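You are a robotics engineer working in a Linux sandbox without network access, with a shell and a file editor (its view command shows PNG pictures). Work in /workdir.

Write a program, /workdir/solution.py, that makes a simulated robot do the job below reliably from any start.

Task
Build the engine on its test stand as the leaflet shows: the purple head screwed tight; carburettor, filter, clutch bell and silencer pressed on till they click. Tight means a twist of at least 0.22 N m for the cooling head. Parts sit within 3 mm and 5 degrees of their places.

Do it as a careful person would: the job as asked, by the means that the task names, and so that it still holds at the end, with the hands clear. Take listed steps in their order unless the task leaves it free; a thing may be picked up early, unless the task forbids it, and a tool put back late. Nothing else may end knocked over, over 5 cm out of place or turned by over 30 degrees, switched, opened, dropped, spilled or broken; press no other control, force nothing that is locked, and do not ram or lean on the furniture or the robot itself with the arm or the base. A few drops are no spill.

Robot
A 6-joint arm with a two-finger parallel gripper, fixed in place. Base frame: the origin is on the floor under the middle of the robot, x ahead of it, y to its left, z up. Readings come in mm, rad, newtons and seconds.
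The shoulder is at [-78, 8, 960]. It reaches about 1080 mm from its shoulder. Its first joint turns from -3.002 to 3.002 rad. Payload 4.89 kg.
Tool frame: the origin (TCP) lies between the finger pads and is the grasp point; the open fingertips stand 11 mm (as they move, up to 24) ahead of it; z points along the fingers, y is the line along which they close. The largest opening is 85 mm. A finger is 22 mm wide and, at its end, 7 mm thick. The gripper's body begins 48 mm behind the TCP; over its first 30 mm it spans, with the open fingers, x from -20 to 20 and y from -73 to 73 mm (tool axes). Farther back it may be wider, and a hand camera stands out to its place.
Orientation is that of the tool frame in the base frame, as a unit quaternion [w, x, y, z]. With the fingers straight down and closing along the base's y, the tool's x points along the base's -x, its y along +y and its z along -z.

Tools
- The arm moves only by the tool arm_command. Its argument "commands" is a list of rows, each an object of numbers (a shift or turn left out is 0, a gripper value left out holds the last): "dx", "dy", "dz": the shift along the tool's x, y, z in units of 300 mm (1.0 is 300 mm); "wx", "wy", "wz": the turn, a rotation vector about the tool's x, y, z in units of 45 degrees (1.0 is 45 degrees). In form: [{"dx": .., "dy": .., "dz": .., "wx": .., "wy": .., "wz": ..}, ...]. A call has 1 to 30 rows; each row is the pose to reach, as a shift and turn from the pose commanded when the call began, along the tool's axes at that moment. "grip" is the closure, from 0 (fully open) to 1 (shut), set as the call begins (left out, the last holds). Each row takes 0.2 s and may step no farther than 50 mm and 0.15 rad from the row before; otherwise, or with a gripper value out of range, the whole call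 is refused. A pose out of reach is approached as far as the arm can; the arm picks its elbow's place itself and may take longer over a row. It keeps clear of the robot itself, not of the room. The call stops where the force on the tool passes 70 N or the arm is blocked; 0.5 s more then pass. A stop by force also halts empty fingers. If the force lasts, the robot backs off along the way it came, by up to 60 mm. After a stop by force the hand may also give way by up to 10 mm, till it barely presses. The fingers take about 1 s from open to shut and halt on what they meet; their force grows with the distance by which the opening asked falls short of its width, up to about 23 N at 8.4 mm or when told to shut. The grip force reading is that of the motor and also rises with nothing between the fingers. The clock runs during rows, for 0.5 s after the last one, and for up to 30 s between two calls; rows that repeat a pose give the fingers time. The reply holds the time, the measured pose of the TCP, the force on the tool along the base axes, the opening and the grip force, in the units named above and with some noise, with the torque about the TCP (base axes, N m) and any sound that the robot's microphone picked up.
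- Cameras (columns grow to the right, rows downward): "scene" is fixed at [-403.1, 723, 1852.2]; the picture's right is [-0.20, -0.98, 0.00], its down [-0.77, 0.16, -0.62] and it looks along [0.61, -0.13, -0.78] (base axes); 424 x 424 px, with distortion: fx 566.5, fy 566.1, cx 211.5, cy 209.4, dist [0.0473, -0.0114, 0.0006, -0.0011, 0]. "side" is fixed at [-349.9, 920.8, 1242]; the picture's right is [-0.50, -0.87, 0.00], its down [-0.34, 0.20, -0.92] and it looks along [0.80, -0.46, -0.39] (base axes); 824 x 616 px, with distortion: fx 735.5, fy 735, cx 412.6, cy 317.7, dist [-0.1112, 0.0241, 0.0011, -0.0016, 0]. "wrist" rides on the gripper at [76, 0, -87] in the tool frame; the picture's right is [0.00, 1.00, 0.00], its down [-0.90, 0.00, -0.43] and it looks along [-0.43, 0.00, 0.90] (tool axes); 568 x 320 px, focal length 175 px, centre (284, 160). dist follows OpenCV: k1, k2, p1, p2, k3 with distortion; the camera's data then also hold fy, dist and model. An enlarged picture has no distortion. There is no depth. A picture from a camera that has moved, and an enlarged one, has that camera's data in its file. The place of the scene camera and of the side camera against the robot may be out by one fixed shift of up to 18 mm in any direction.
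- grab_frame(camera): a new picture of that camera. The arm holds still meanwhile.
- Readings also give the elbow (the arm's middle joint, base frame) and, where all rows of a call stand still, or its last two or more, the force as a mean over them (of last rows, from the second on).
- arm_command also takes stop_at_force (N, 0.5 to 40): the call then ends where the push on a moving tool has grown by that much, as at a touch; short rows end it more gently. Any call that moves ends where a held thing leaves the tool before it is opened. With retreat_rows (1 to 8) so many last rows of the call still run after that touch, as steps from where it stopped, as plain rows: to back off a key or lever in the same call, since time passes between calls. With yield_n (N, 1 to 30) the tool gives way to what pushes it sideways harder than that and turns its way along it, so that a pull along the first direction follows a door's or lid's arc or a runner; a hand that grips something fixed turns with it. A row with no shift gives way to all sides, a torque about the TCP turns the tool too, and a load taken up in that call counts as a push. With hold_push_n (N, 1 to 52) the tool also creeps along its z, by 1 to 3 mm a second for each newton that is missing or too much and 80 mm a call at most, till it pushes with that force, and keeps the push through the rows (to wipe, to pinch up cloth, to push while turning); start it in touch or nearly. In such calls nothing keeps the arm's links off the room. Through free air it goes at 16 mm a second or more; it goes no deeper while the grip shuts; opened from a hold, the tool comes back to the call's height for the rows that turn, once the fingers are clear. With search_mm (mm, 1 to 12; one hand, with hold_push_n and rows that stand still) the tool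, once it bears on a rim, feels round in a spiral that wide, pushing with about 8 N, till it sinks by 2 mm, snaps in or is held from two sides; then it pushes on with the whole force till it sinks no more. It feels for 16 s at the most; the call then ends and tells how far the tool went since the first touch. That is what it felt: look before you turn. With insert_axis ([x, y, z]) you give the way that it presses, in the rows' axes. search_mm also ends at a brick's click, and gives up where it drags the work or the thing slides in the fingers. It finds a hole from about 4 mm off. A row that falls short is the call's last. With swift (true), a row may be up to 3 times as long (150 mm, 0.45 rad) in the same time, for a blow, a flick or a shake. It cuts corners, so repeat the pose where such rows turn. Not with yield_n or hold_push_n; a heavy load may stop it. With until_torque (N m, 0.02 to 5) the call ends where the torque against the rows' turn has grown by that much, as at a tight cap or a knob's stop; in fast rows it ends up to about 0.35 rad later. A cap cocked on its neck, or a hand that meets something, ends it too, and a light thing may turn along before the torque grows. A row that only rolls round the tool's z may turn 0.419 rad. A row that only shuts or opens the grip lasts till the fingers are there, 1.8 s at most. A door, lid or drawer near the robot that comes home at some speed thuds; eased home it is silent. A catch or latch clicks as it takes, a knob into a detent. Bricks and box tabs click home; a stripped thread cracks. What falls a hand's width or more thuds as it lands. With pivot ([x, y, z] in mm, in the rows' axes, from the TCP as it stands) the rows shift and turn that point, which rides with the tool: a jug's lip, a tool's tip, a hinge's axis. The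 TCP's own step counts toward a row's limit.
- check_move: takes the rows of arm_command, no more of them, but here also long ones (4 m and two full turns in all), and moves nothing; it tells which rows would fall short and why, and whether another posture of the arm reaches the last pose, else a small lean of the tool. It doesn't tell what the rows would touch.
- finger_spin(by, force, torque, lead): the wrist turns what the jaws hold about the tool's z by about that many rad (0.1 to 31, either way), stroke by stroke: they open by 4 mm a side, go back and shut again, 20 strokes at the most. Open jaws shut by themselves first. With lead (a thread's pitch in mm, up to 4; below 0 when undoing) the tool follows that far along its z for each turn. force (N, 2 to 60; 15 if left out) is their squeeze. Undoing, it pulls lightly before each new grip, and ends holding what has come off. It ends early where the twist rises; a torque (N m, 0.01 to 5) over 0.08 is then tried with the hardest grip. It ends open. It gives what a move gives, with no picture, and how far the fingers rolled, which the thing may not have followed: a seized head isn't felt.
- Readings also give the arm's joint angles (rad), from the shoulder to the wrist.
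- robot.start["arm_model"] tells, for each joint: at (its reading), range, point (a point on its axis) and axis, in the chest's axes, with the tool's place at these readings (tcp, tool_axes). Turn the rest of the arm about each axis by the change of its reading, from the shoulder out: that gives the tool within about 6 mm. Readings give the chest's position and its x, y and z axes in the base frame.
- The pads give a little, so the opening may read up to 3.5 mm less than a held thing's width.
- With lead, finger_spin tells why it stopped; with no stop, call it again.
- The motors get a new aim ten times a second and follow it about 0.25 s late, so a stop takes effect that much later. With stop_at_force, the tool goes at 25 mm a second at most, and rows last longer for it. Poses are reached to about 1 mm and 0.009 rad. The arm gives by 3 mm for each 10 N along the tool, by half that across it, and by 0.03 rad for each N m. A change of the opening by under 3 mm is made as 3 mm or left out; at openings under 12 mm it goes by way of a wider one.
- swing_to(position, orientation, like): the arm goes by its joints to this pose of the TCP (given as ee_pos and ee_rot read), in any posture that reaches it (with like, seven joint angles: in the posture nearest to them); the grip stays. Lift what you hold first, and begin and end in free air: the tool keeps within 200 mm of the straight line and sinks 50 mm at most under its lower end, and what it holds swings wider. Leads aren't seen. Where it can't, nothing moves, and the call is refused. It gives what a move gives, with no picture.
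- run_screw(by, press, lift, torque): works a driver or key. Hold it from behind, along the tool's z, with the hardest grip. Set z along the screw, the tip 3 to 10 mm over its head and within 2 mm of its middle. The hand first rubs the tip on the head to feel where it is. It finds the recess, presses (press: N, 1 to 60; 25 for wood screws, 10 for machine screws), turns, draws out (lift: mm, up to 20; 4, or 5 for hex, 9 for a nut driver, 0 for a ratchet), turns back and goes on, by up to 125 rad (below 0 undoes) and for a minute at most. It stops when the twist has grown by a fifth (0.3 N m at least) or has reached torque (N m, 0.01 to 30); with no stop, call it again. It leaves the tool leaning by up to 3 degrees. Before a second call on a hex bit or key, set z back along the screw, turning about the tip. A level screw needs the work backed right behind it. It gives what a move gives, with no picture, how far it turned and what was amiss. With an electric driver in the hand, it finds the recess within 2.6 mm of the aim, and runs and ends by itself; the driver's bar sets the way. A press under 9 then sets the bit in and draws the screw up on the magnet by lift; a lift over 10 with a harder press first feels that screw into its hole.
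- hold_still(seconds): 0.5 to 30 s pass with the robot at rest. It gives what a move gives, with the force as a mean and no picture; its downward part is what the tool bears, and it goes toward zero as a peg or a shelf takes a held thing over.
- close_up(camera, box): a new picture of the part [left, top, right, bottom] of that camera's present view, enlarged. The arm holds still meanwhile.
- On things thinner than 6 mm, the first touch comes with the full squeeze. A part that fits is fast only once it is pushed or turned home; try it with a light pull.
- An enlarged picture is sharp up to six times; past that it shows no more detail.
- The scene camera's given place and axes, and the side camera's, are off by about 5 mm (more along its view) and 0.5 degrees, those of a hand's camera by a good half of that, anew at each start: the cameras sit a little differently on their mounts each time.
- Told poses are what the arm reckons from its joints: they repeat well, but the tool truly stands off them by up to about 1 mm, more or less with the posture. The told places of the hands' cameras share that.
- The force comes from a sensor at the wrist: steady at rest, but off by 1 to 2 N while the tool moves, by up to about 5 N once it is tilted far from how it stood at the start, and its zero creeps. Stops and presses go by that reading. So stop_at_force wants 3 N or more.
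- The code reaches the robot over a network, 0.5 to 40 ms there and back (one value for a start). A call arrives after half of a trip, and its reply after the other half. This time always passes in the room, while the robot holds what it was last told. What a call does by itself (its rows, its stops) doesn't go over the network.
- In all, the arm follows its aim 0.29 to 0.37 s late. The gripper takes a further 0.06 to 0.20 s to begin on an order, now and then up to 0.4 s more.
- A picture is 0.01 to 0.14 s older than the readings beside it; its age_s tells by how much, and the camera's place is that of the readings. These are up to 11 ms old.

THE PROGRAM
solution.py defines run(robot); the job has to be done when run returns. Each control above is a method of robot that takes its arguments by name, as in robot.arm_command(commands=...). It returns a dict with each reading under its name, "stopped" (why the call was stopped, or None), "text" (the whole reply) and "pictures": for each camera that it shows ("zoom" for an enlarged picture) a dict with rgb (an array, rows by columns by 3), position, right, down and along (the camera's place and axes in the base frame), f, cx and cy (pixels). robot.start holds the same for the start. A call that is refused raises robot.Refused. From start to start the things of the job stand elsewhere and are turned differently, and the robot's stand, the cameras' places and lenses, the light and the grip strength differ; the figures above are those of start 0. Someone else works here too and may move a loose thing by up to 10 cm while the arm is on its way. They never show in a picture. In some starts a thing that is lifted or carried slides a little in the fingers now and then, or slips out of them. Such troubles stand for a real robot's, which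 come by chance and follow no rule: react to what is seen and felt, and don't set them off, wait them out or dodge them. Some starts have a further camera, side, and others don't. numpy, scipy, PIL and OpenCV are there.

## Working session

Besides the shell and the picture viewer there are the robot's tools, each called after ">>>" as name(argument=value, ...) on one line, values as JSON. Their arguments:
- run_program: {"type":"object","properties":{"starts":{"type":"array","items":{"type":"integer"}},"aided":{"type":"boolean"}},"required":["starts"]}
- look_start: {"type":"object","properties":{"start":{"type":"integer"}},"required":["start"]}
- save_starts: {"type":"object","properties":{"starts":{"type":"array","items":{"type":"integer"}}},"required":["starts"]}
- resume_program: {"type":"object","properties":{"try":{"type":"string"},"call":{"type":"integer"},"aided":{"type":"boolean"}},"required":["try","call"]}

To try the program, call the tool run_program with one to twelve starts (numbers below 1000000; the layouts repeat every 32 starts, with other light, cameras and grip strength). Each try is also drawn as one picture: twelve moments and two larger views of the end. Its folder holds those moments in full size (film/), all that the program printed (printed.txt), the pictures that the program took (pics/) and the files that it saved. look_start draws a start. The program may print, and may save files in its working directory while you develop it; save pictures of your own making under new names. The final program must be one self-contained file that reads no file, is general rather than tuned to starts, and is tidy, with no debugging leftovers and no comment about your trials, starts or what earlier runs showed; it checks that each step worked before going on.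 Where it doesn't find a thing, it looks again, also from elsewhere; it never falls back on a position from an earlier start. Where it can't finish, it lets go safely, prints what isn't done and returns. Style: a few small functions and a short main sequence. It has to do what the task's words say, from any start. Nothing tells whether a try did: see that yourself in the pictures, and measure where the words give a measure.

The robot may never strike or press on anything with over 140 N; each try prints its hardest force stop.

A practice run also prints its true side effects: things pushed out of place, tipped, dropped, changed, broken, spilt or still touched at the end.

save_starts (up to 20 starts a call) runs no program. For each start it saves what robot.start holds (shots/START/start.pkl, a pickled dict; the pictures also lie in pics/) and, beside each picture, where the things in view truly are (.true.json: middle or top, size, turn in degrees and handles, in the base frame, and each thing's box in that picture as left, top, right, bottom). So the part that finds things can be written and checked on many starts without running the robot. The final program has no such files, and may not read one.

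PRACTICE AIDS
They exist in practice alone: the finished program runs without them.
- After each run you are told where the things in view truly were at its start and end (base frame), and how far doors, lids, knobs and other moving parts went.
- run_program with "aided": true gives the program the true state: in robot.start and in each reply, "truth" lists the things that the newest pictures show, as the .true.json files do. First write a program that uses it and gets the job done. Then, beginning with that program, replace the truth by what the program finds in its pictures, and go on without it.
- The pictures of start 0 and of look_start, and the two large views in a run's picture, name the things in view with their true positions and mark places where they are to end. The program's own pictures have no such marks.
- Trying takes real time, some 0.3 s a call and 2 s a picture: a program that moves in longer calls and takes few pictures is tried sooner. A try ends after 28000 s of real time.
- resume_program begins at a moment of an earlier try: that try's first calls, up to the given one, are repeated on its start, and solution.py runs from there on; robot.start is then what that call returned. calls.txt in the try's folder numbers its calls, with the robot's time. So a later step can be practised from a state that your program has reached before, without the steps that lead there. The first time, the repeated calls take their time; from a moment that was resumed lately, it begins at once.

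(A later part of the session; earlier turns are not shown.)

>>> run_program(starts=[320,321,322,323,324,325,326,327,328,329,330,331])

```text
start 320: the program ran to its end; ended at 596 s after 269 calls; force stops 0; side effects: none; picture: runs/026_start320/film.png
truly, at the start (base frame, mm): cylinder liner middle [303.0, 527.0, 755.0], turned 163.0 degrees; glow plug insert middle [493.0, 441.0, 751.0], turned 141.0 degrees; flywheel middle [573.0, 424.0, 763.0], turned 135.0 degrees; fuel tank middle [334.0, 628.0, 762.0], turned -45.0 degrees; cooling head middle [191.0, 703.0, 764.0], turned 30.0 degrees; carburettor middle [275.0, 723.0, 758.0], turned 131.0 degrees; air filter middle [190.0, 585.0, 758.0], turned -27.0 degrees; silencer middle [313.0, 769.0, 757.0], turned -45.0 degrees; clutch bell middle [644.0, 487.0, 760.0], turned 135.0 degrees
truly, at the end (base frame, mm): cylinder liner middle [491.0, 619.0, 827.0], turned 165.0 degrees; glow plug insert middle [491.0, 618.0, 848.0], turned 141.0 degrees; flywheel middle [546.0, 564.0, 790.0], turned -135.0 degrees; fuel tank middle [468.0, 547.0, 770.0], turned -45.0 degrees; cooling head middle [491.0, 619.0, 857.0], turned -28.0 degrees; carburettor middle [530.0, 581.0, 822.0], turned 135.0 degrees; air filter middle [530.0, 581.0, 848.0], turned 47.0 degrees; silencer middle [435.0, 675.0, 816.0], turned -135.0 degrees; clutch bell middle [558.0, 552.0, 790.0], turned 46.0 degrees; engine leaflet middle [623.0, 818.0, 873.0], turned -41.0 degrees
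truly, parts that move: top desk cabinet drawer slides from 0 (shut) to 315 (open) mm: 0 at the start, 0 to 0 on the way, 0 at the end

start 321: the program ran to its end; ended at 930 s after 402 calls; force stops 0; side effects: none; picture: runs/026_start321/film.png
truly, at the start (base frame, mm): cylinder liner middle [508.0, 483.0, 755.0], turned 70.0 degrees; glow plug insert middle [426.0, 527.0, 751.0], turned 10.0 degrees; flywheel middle [573.0, 565.0, 763.0], turned 135.0 degrees; fuel tank middle [535.0, 833.0, 762.0], turned -17.0 degrees; cooling head middle [268.0, 786.0, 764.0], turned 15.0 degrees; carburettor middle [338.0, 615.0, 758.0], turned 8.0 degrees; air filter middle [705.0, 562.0, 758.0], turned 61.0 degrees; silencer middle [313.0, 910.0, 757.0], turned -45.0 degrees; clutch bell middle [644.0, 629.0, 760.0], turned 135.0 degrees
truly, at the end (base frame, mm): cylinder liner middle [491.0, 760.0, 827.0], turned 75.0 degrees; glow plug insert middle [491.0, 760.0, 848.0], turned 10.0 degrees; flywheel middle [546.0, 706.0, 790.0], turned 45.0 degrees; fuel tank middle [468.0, 688.0, 770.0], turned -45.0 degrees; cooling head middle [491.0, 760.0, 857.0], turned -101.0 degrees; carburettor middle [530.0, 722.0, 822.0], turned 135.0 degrees; air filter middle [530.0, 722.0, 848.0], turned 166.0 degrees; silencer middle [435.0, 816.0, 816.0], turned 45.0 degrees; clutch bell middle [558.0, 693.0, 790.0], turned -136.0 degrees; engine leaflet middle [725.0, 852.0, 873.0], turned -44.0 degrees
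truly, parts that move: top desk cabinet drawer slides from 0 (shut) to 315 (open) mm: 0 at the start, 0 to 0 on the way, 0 at the end
The cooling head: it slipped out of the fingers.
The cooling head: it slipped out of the fingers.

start 322: the program ran to its end; ended at 582 s after 262 calls; force stops 0; side effects: none; picture: runs/026_start322/film.png
truly, at the start (base frame, mm): cylinder liner middle [578.0, 412.0, 755.0], turned -32.0 degrees; glow plug insert middle [399.0, 571.0, 751.0], turned 82.0 degrees; flywheel middle [680.0, 388.0, 763.0], turned 135.0 degrees; fuel tank middle [656.0, 305.0, 762.0], turned 119.0 degrees; cooling head middle [518.0, 683.0, 764.0], turned -89.0 degrees; carburettor middle [343.0, 513.0, 758.0], turned 141.0 degrees; air filter middle [721.0, 508.0, 758.0], turned 180.0 degrees; silencer middle [419.0, 733.0, 757.0], turned -45.0 degrees; clutch bell middle [750.0, 452.0, 760.0], turned 135.0 degrees
truly, at the end (base frame, mm): cylinder liner middle [598.0, 583.0, 827.0], turned -15.0 degrees; glow plug insert middle [597.0, 583.0, 848.0], turned 82.0 degrees; flywheel middle [652.0, 529.0, 790.0], turned 45.0 degrees; fuel tank middle [574.0, 511.0, 770.0], turned -45.0 degrees; cooling head middle [598.0, 583.0, 857.0], turned -106.0 degrees; carburettor middle [636.0, 545.0, 822.0], turned -45.0 degrees; air filter middle [636.0, 545.0, 848.0], turned -15.0 degrees; silencer middle [541.0, 639.0, 816.0], turned 46.0 degrees; clutch bell middle [664.0, 516.0, 790.0], turned 45.0 degrees; engine leaflet middle [779.0, 737.0, 873.0], turned -38.0 degrees

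start 323: the program ran to its end; ended at 582 s after 252 calls; force stops 0; side effects: none; picture: runs/026_start323/film.png
truly, at the start (base frame, mm): cylinder liner middle [501.0, 706.0, 755.0], turned -164.0 degrees; glow plug insert middle [646.0, 578.0, 751.0], turned -108.0 degrees; flywheel middle [609.0, 388.0, 763.0], turned 135.0 degrees; fuel tank middle [540.0, 273.0, 762.0], turned -133.0 degrees; cooling head middle [265.0, 700.0, 764.0], turned -151.0 degrees; carburettor middle [425.0, 546.0, 758.0], turned -83.0 degrees; air filter middle [732.0, 394.0, 758.0], turned -47.0 degrees; silencer middle [349.0, 733.0, 757.0], turned -45.0 degrees; clutch bell middle [680.0, 452.0, 760.0], turned 135.0 degrees
truly, at the end (base frame, mm): cylinder liner middle [527.0, 583.0, 827.0], turned -165.0 degrees; glow plug insert middle [527.0, 583.0, 848.0], turned -93.0 degrees; flywheel middle [581.0, 529.0, 790.0], turned -135.0 degrees; fuel tank middle [503.0, 511.0, 770.0], turned -45.0 degrees; cooling head middle [527.0, 583.0, 857.0], turned 166.0 degrees; carburettor middle [565.0, 545.0, 822.0], turned -45.0 degrees; air filter middle [565.0, 545.0, 848.0], turned 73.0 degrees; silencer middle [471.0, 639.0, 816.0], turned 50.0 degrees; clutch bell middle [594.0, 516.0, 790.0], turned 45.0 degrees; engine leaflet middle [653.0, 822.0, 873.0], turned -46.0 degrees

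start 324: the program ran to its end; ended at 742 s after 329 calls; force stops 0; side effects: none; picture: runs/026_start324/film.png
truly, at the start (base frame, mm): cylinder liner middle [1001.0, 66.0, 755.0], turned -148.0 degrees; glow plug insert middle [716.0, 137.0, 751.0], turned -16.0 degrees; flywheel middle [855.0, -56.0, 763.0], turned 90.0 degrees; fuel tank middle [797.0, 13.0, 762.0], turned 66.0 degrees; cooling head middle [783.0, 271.0, 764.0], turned -33.0 degrees; carburettor middle [826.0, 355.0, 758.0], turned -136.0 degrees; air filter middle [941.0, 261.0, 758.0], turned 66.0 degrees; silencer middle [915.0, 372.0, 757.0], turned -90.0 degrees; clutch bell middle [950.0, -61.0, 760.0], turned 90.0 degrees
truly, at the end (base frame, mm): cylinder liner middle [935.0, 140.0, 827.0], turned -99.0 degrees; glow plug insert middle [935.0, 141.0, 848.0], turned -16.0 degrees; flywheel middle [935.0, 63.0, 790.0], turned 0.0 degrees; fuel tank middle [868.0, 106.0, 770.0], turned 90.0 degrees; cooling head middle [935.0, 140.0, 857.0], turned -77.0 degrees; carburettor middle [935.0, 86.0, 822.0], turned -90.0 degrees; air filter middle [935.0, 86.0, 848.0], turned -174.0 degrees; silencer middle [935.0, 219.0, 816.0], turned 0.0 degrees; clutch bell middle [935.0, 45.0, 790.0], turned 1.0 degrees; engine leaflet middle [1164.0, 102.0, 873.0], turned -97.0 degrees
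The fuel tank: it is no longer where it was seen.

start 325: the program ran to its end; ended at 1028 s after 446 calls; force stops 0; side effects: none; picture: runs/026_start325/film.png
truly, at the start (base frame, mm): cylinder liner middle [198.0, 662.0, 755.0], turned 99.0 degrees; glow plug insert middle [346.0, 417.0, 751.0], turned 58.0 degrees; flywheel middle [573.0, 424.0, 763.0], turned 135.0 degrees; fuel tank middle [582.0, 305.0, 762.0], turned -149.0 degrees; cooling head middle [512.0, 466.0, 764.0], turned 3.0 degrees; carburettor middle [423.0, 745.0, 758.0], turned -105.0 degrees; air filter middle [293.0, 546.0, 758.0], turned 174.0 degrees; silencer middle [313.0, 769.0, 757.0], turned -45.0 degrees; clutch bell middle [644.0, 487.0, 760.0], turned 135.0 degrees
truly, at the end (base frame, mm): cylinder liner middle [492.0, 619.0, 827.0], turned 76.0 degrees; glow plug insert middle [492.0, 619.0, 848.0], turned 58.0 degrees; flywheel middle [546.0, 564.0, 790.0], turned 45.0 degrees; fuel tank middle [468.0, 547.0, 770.0], turned -45.0 degrees; cooling head middle [491.0, 619.0, 857.0], turned -44.0 degrees; carburettor middle [530.0, 581.0, 822.0], turned -45.0 degrees; air filter middle [530.0, 581.0, 848.0], turned -111.0 degrees; silencer middle [435.0, 675.0, 816.0], turned -144.0 degrees; clutch bell middle [558.0, 552.0, 790.0], turned 45.0 degrees; engine leaflet middle [721.0, 774.0, 873.0], turned -61.0 degrees
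truly, parts that move: top desk cabinet drawer slides from 0 (shut) to 315 (open) mm: 0 at the start, 0 to 0 on the way, 0 at the end
The cooling head: it is no longer where it was seen.
The clutch bell: it slipped out of the fingers.
The clutch bell: it slipped out of the fingers.
The clutch bell: it slipped out of the fingers.

start 326: the program ran to its end; ended at 1222 s after 548 calls; force stops 0; side effects: none; picture: runs/026_start326/film.png
truly, at the start (base frame, mm): cylinder liner middle [517.0, 852.0, 755.0], turned 126.0 degrees; glow plug insert middle [362.0, 773.0, 751.0], turned 86.0 degrees; flywheel middle [644.0, 494.0, 763.0], turned 135.0 degrees; fuel tank middle [552.0, 462.0, 762.0], turned -123.0 degrees; cooling head middle [300.0, 736.0, 764.0], turned -79.0 degrees; carburettor middle [439.0, 931.0, 758.0], turned -139.0 degrees; air filter middle [374.0, 533.0, 758.0], turned 175.0 degrees; silencer middle [384.0, 839.0, 757.0], turned -45.0 degrees; clutch bell middle [715.0, 558.0, 760.0], turned 135.0 degrees
truly, at the end (base frame, mm): cylinder liner middle [562.0, 689.0, 827.0], turned 115.0 degrees; glow plug insert middle [562.0, 689.0, 848.0], turned 72.0 degrees; flywheel middle [617.0, 635.0, 790.0], turned -135.0 degrees; fuel tank middle [539.0, 618.0, 770.0], turned -45.0 degrees; cooling head middle [562.0, 689.0, 857.0], turned -131.0 degrees; carburettor middle [600.0, 651.0, 822.0], turned -45.0 degrees; air filter middle [600.0, 651.0, 848.0], turned -18.0 degrees; silencer middle [506.0, 746.0, 816.0], turned -136.0 degrees; clutch bell middle [629.0, 623.0, 790.0], turned 45.0 degrees; engine leaflet middle [707.0, 903.0, 873.0], turned -48.0 degrees
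truly, parts that move: top desk cabinet drawer slides from 0 (shut) to 315 (open) mm: 0 at the start, 0 to 0 on the way, 0 at the end
The cylinder liner: it slipped out of the fingers.
The cylinder liner: it slipped out of the fingers.
The cylinder liner: it slipped out of the fingers.
The cylinder liner: it slipped out of the fingers.
The air filter: it slipped out of the fingers.
The air filter: it slipped out of the fingers.

start 327: the program ran to its end; ended at 600 s after 282 calls; force stops 0; side effects: none; picture: runs/026_start327/film.png
truly, at the start (base frame, mm): cylinder liner middle [654.0, 586.0, 755.0], turned 68.0 degrees; glow plug insert middle [452.0, 434.0, 751.0], turned -161.0 degrees; flywheel middle [609.0, 459.0, 763.0], turned 135.0 degrees; fuel tank middle [547.0, 487.0, 762.0], turned -141.0 degrees; cooling head middle [319.0, 704.0, 764.0], turned -113.0 degrees; carburettor middle [714.0, 476.0, 758.0], turned 167.0 degrees; air filter middle [429.0, 612.0, 758.0], turned -103.0 degrees; silencer middle [348.0, 804.0, 757.0], turned -45.0 degrees; clutch bell middle [679.0, 523.0, 760.0], turned 135.0 degrees
truly, at the end (base frame, mm): cylinder liner middle [526.0, 654.0, 827.0], turned 84.0 degrees; glow plug insert middle [527.0, 655.0, 848.0], turned -147.0 degrees; flywheel middle [581.0, 600.0, 790.0], turned -135.0 degrees; fuel tank middle [503.0, 582.0, 770.0], turned -45.0 degrees; cooling head middle [527.0, 654.0, 857.0], turned -160.0 degrees; carburettor middle [565.0, 616.0, 822.0], turned -45.0 degrees; air filter middle [565.0, 616.0, 848.0], turned 32.0 degrees; silencer middle [470.0, 710.0, 816.0], turned -136.0 degrees; clutch bell middle [593.0, 587.0, 790.0], turned -135.0 degrees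; engine leaflet middle [679.0, 803.0, 873.0], turned -41.0 degrees

start 328: the program ran to its end; ended at 617 s after 267 calls; force stops 0; side effects: none; picture: runs/026_start328/film.png
truly, at the start (base frame, mm): cylinder liner middle [534.0, 804.0, 755.0], turned -175.0 degrees; glow plug insert middle [303.0, 794.0, 751.0], turned 64.0 degrees; flywheel middle [644.0, 494.0, 763.0], turned 135.0 degrees; fuel tank middle [636.0, 385.0, 762.0], turned -107.0 degrees; cooling head middle [360.0, 737.0, 764.0], turned 165.0 degrees; carburettor middle [540.0, 550.0, 758.0], turned 48.0 degrees; air filter middle [647.0, 592.0, 758.0], turned 14.0 degrees; silencer middle [384.0, 839.0, 757.0], turned -45.0 degrees; clutch bell middle [715.0, 558.0, 760.0], turned 135.0 degrees
truly, at the end (base frame, mm): cylinder liner middle [562.0, 689.0, 827.0], turned -146.0 degrees; glow plug insert middle [562.0, 690.0, 848.0], turned 3.0 degrees; flywheel middle [617.0, 635.0, 790.0], turned 45.0 degrees; fuel tank middle [539.0, 617.0, 770.0], turned -45.0 degrees; cooling head middle [562.0, 689.0, 857.0], turned 131.0 degrees; carburettor middle [600.0, 651.0, 822.0], turned 135.0 degrees; air filter middle [600.0, 651.0, 848.0], turned 45.0 degrees; silencer middle [506.0, 746.0, 816.0], turned 47.0 degrees; clutch bell middle [629.0, 623.0, 790.0], turned -135.0 degrees; engine leaflet middle [687.0, 887.0, 873.0], turned -46.0 degrees

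start 329: the program ran to its end; ended at 624 s after 264 calls; force stops 0; side effects: none; picture: runs/026_start329/film.png
truly, at the start (base frame, mm): cylinder liner middle [563.0, 799.0, 755.0], turned 92.0 degrees; glow plug insert middle [445.0, 624.0, 751.0], turned 108.0 degrees; flywheel middle [644.0, 494.0, 763.0], turned 135.0 degrees; fuel tank middle [298.0, 685.0, 762.0], turned -155.0 degrees; cooling head middle [247.0, 757.0, 764.0], turned -97.0 degrees; carburettor middle [581.0, 523.0, 758.0], turned 71.0 degrees; air filter middle [399.0, 718.0, 758.0], turned 47.0 degrees; silencer middle [384.0, 839.0, 757.0], turned -45.0 degrees; clutch bell middle [715.0, 558.0, 760.0], turned 135.0 degrees
truly, at the end (base frame, mm): cylinder liner middle [562.0, 689.0, 827.0], turned 123.0 degrees; glow plug insert middle [562.0, 689.0, 848.0], turned 108.0 degrees; flywheel middle [617.0, 635.0, 790.0], turned 44.0 degrees; fuel tank middle [539.0, 617.0, 770.0], turned 135.0 degrees; cooling head middle [562.0, 689.0, 857.0], turned -145.0 degrees; carburettor middle [600.0, 651.0, 822.0], turned 135.0 degrees; air filter middle [600.0, 651.0, 848.0], turned 122.0 degrees; silencer middle [506.0, 746.0, 816.0], turned 50.0 degrees; clutch bell middle [629.0, 623.0, 790.0], turned -135.0 degrees; engine leaflet middle [757.0, 889.0, 873.0], turned -56.0 degrees
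truly, parts that move: top desk cabinet drawer slides from 0 (shut) to 315 (open) mm: 0 at the start, 0 to 0 on the way, 0 at the end

start 330: the program ran to its end; ended at 711 s after 316 calls; force stops 0; side effects: none; picture: runs/026_start330/film.png
truly, at the start (base frame, mm): cylinder liner middle [668.0, 703.0, 755.0], turned 136.0 degrees; glow plug insert middle [777.0, 622.0, 751.0], turned 46.0 degrees; flywheel middle [644.0, 494.0, 763.0], turned 135.0 degrees; fuel tank middle [625.0, 411.0, 762.0], turned -111.0 degrees; cooling head middle [464.0, 871.0, 764.0], turned 115.0 degrees; carburettor middle [504.0, 419.0, 758.0], turned -99.0 degrees; air filter middle [417.0, 660.0, 758.0], turned -87.0 degrees; silencer middle [384.0, 839.0, 757.0], turned -45.0 degrees; clutch bell middle [715.0, 558.0, 760.0], turned 135.0 degrees
truly, at the end (base frame, mm): cylinder liner middle [562.0, 689.0, 827.0], turned 169.0 degrees; glow plug insert middle [562.0, 689.0, 848.0], turned 97.0 degrees; flywheel middle [617.0, 635.0, 790.0], turned 45.0 degrees; fuel tank middle [539.0, 617.0, 770.0], turned -45.0 degrees; cooling head middle [562.0, 689.0, 857.0], turned 108.0 degrees; carburettor middle [600.0, 651.0, 822.0], turned -45.0 degrees; air filter middle [600.0, 651.0, 848.0], turned 3.0 degrees; silencer middle [506.0, 746.0, 816.0], turned -136.0 degrees; clutch bell middle [629.0, 623.0, 790.0], turned -135.0 degrees; engine leaflet middle [728.0, 916.0, 873.0], turned -55.0 degrees

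start 331: the program ran to its end; ended at 704 s after 298 calls; force stops 0; side effects: none; picture: runs/026_start331/film.png
truly, at the start (base frame, mm): cylinder liner middle [479.0, 645.0, 755.0], turned 61.0 degrees; glow plug insert middle [284.0, 632.0, 751.0], turned -43.0 degrees; flywheel middle [679.0, 459.0, 763.0], turned 135.0 degrees; fuel tank middle [842.0, 480.0, 762.0], turned 158.0 degrees; cooling head middle [607.0, 755.0, 764.0], turned -63.0 degrees; carburettor middle [567.0, 352.0, 758.0], turned -115.0 degrees; air filter middle [768.0, 606.0, 758.0], turned 17.0 degrees; silencer middle [419.0, 804.0, 757.0], turned -45.0 degrees; clutch bell middle [750.0, 523.0, 760.0], turned 135.0 degrees
truly, at the end (base frame, mm): cylinder liner middle [597.0, 654.0, 827.0], turned 62.0 degrees; glow plug insert middle [597.0, 655.0, 848.0], turned -58.0 degrees; flywheel middle [652.0, 600.0, 790.0], turned -135.0 degrees; fuel tank middle [574.0, 582.0, 770.0], turned -45.0 degrees; cooling head middle [597.0, 654.0, 857.0], turned -50.0 degrees; carburettor middle [635.0, 616.0, 822.0], turned -45.0 degrees; air filter middle [635.0, 616.0, 848.0], turned 155.0 degrees; silencer middle [541.0, 710.0, 816.0], turned 46.0 degrees; clutch bell middle [664.0, 587.0, 790.0], turned -135.0 degrees; engine leaflet middle [713.0, 879.0, 873.0], turned -43.0 degrees
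```

```bash
cd /workdir; md5sum solution.py solution_cand2.py; wc -l solution.py; ls runs | tail -14; ls runs/026_start326
```

```text
8d0ed3d152c4f086e096d4a020aee317  solution.py
8d0ed3d152c4f086e096d4a020aee317  solution_cand2.py
1275 solution.py
025_start202
025_start209
026_start320
026_start321
026_start322
026_start323
026_start324
026_start325
026_start326
026_start327
026_start328
026_start329
026_start330
026_start331
calls.txt
film
film.png
pics
printed.txt
solution.py
```

View /workdir/runs/026_start326/film.png

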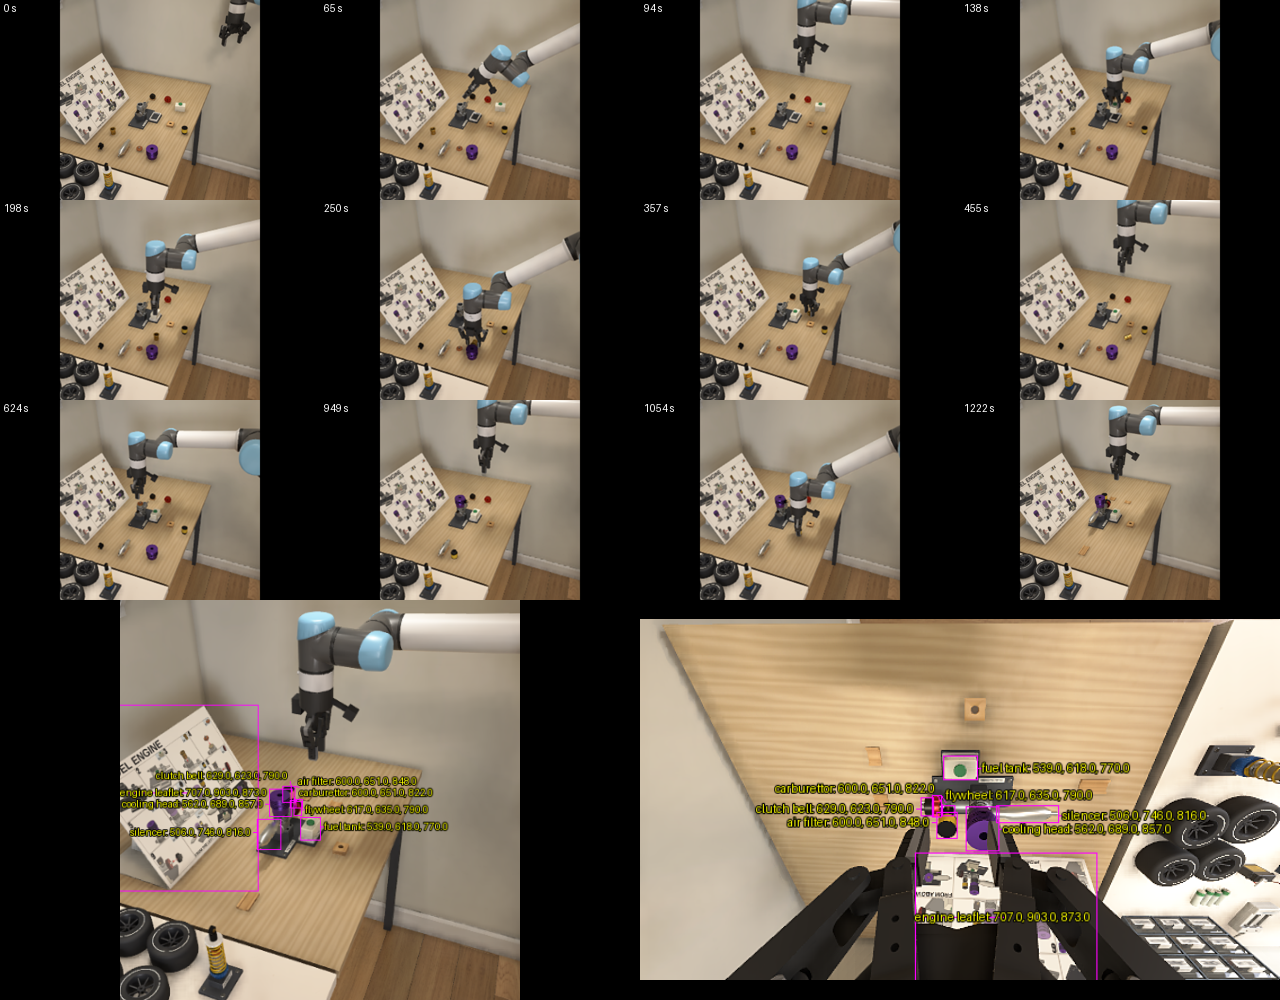

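```bash
cd /workdir; for d in runs/026_start3*; do echo "== $d $(cmp -s $d/solution.py solution.py && echo same)"; cut -c1-140 $d/printed.txt | head -30; done; echo; grep -nE "open\(|pickle|truth|imwrite|\.save\(|DEBUG|start [0-9]" solution.py; sed -n '1,30p' solution.py; tail -50 solution.py
```

```text
== runs/026_start320 same
== runs/026_start321 same
The cooling head: it slipped out of the fingers.
The cooling head: it slipped out of the fingers.
== runs/026_start322 same
== runs/026_start323 same
== runs/026_start324 same
The fuel tank: it is no longer where it was seen.
== runs/026_start325 same
The cooling head: it is no longer where it was seen.
The clutch bell: it slipped out of the fingers.
The clutch bell: it slipped out of the fingers.
The clutch bell: it slipped out of the fingers.
== runs/026_start326 same
The cylinder liner: it slipped out of the fingers.
The cylinder liner: it slipped out of the fingers.
The cylinder liner: it slipped out of the fingers.
The cylinder liner: it slipped out of the fingers.
The air filter: it slipped out of the fingers.
The air filter: it slipped out of the fingers.
== runs/026_start327 same
== runs/026_start328 same
== runs/026_start329 same
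== runs/026_start330 same
== runs/026_start331 same

"""Builds the model engine on its test stand, in the order of the leaflet.

Things are found by fitting simple solid models to pictures of the hand camera.
Lengths are in mm, angles in degrees, and a pose is a 4 x 4 matrix.
"""
from contextlib import suppress
from dataclasses import dataclass, replace
from functools import cached_property, lru_cache
from itertools import islice, pairwise, product
from operator import itemgetter
from typing import NamedTuple

import cv2
import numpy as np
from numpy.linalg import inv, norm
from scipy.spatial.transform import Rotation

first = itemgetter(0)


# ---------------------------------------------------------------- poses

def pose_of(vector):
    """The pose with the shift vector[:3] and the rotation vector vector[3:]."""
    pose = np.eye(4)
    pose[:3, 3] = vector[:3]
    pose[:3, :3] = Rotation.from_rotvec(vector[3:], degrees=True).as_matrix()
    return pose


        draw_out(arm, offered @ inv(arm.hold.pose))
    else:
        raise Trouble("it does not go home")
    let_go(arm)
    if not is_seated(arm, bench, part):
        raise Trouble("it is not seen at its place")


def fit(arm, bench, part):
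    """Fits a part, seeking it afresh whenever it has been moved, has slipped or did not go on."""
    patience = 12
    while patience > 0:
        try:
            fit_once(arm, bench, part)
            return bench.fitted.append(part)
        except Trouble as trouble:
            print(f"The {part.name}: {trouble}.")
            bench.upset.add(part)
            patience -= 3 if isinstance(trouble, Lost) else 1
    raise Trouble(f"the {part.name} could not be fitted")


def recheck(arm, bench, part):
    """Looks once more at a part that nothing holds down, and fits it again if it has been knocked."""
    arm.travel(bench.stand @ part.seat @ shift(-20, 0, 150) @ DOWN, bench.height + 200)
    if not is_seated(arm, bench, part):
        bench.fitted.remove(part)
        bench.upset.add(part)
        fit(arm, bench, part)


def withdraw(arm, bench):
    """Sets down whatever the hand still holds and lifts the hand clear."""
    with suppress(Trouble, arm.robot.Refused):
        if arm.hold:
            set_down(arm, bench)
        arm.move(arm.within_reach(shift(z=120) @ arm.aim))


def run(robot):
    arm, bench = Arm(robot), Bench()
    try:
        bench.stand = calibrate(arm, find_stand(arm))
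        for part in PARTS:
            fit(arm, bench, part)
        recheck(arm, bench, TANK)
    except (Trouble, robot.Refused) as trouble:
        missing = ", ".join(part.name for part in PARTS if part not in bench.fitted)
        print(f"Stopped: {trouble}. Not done: {missing or 'the last look at the tank'}.")
    withdraw(arm, bench)
```

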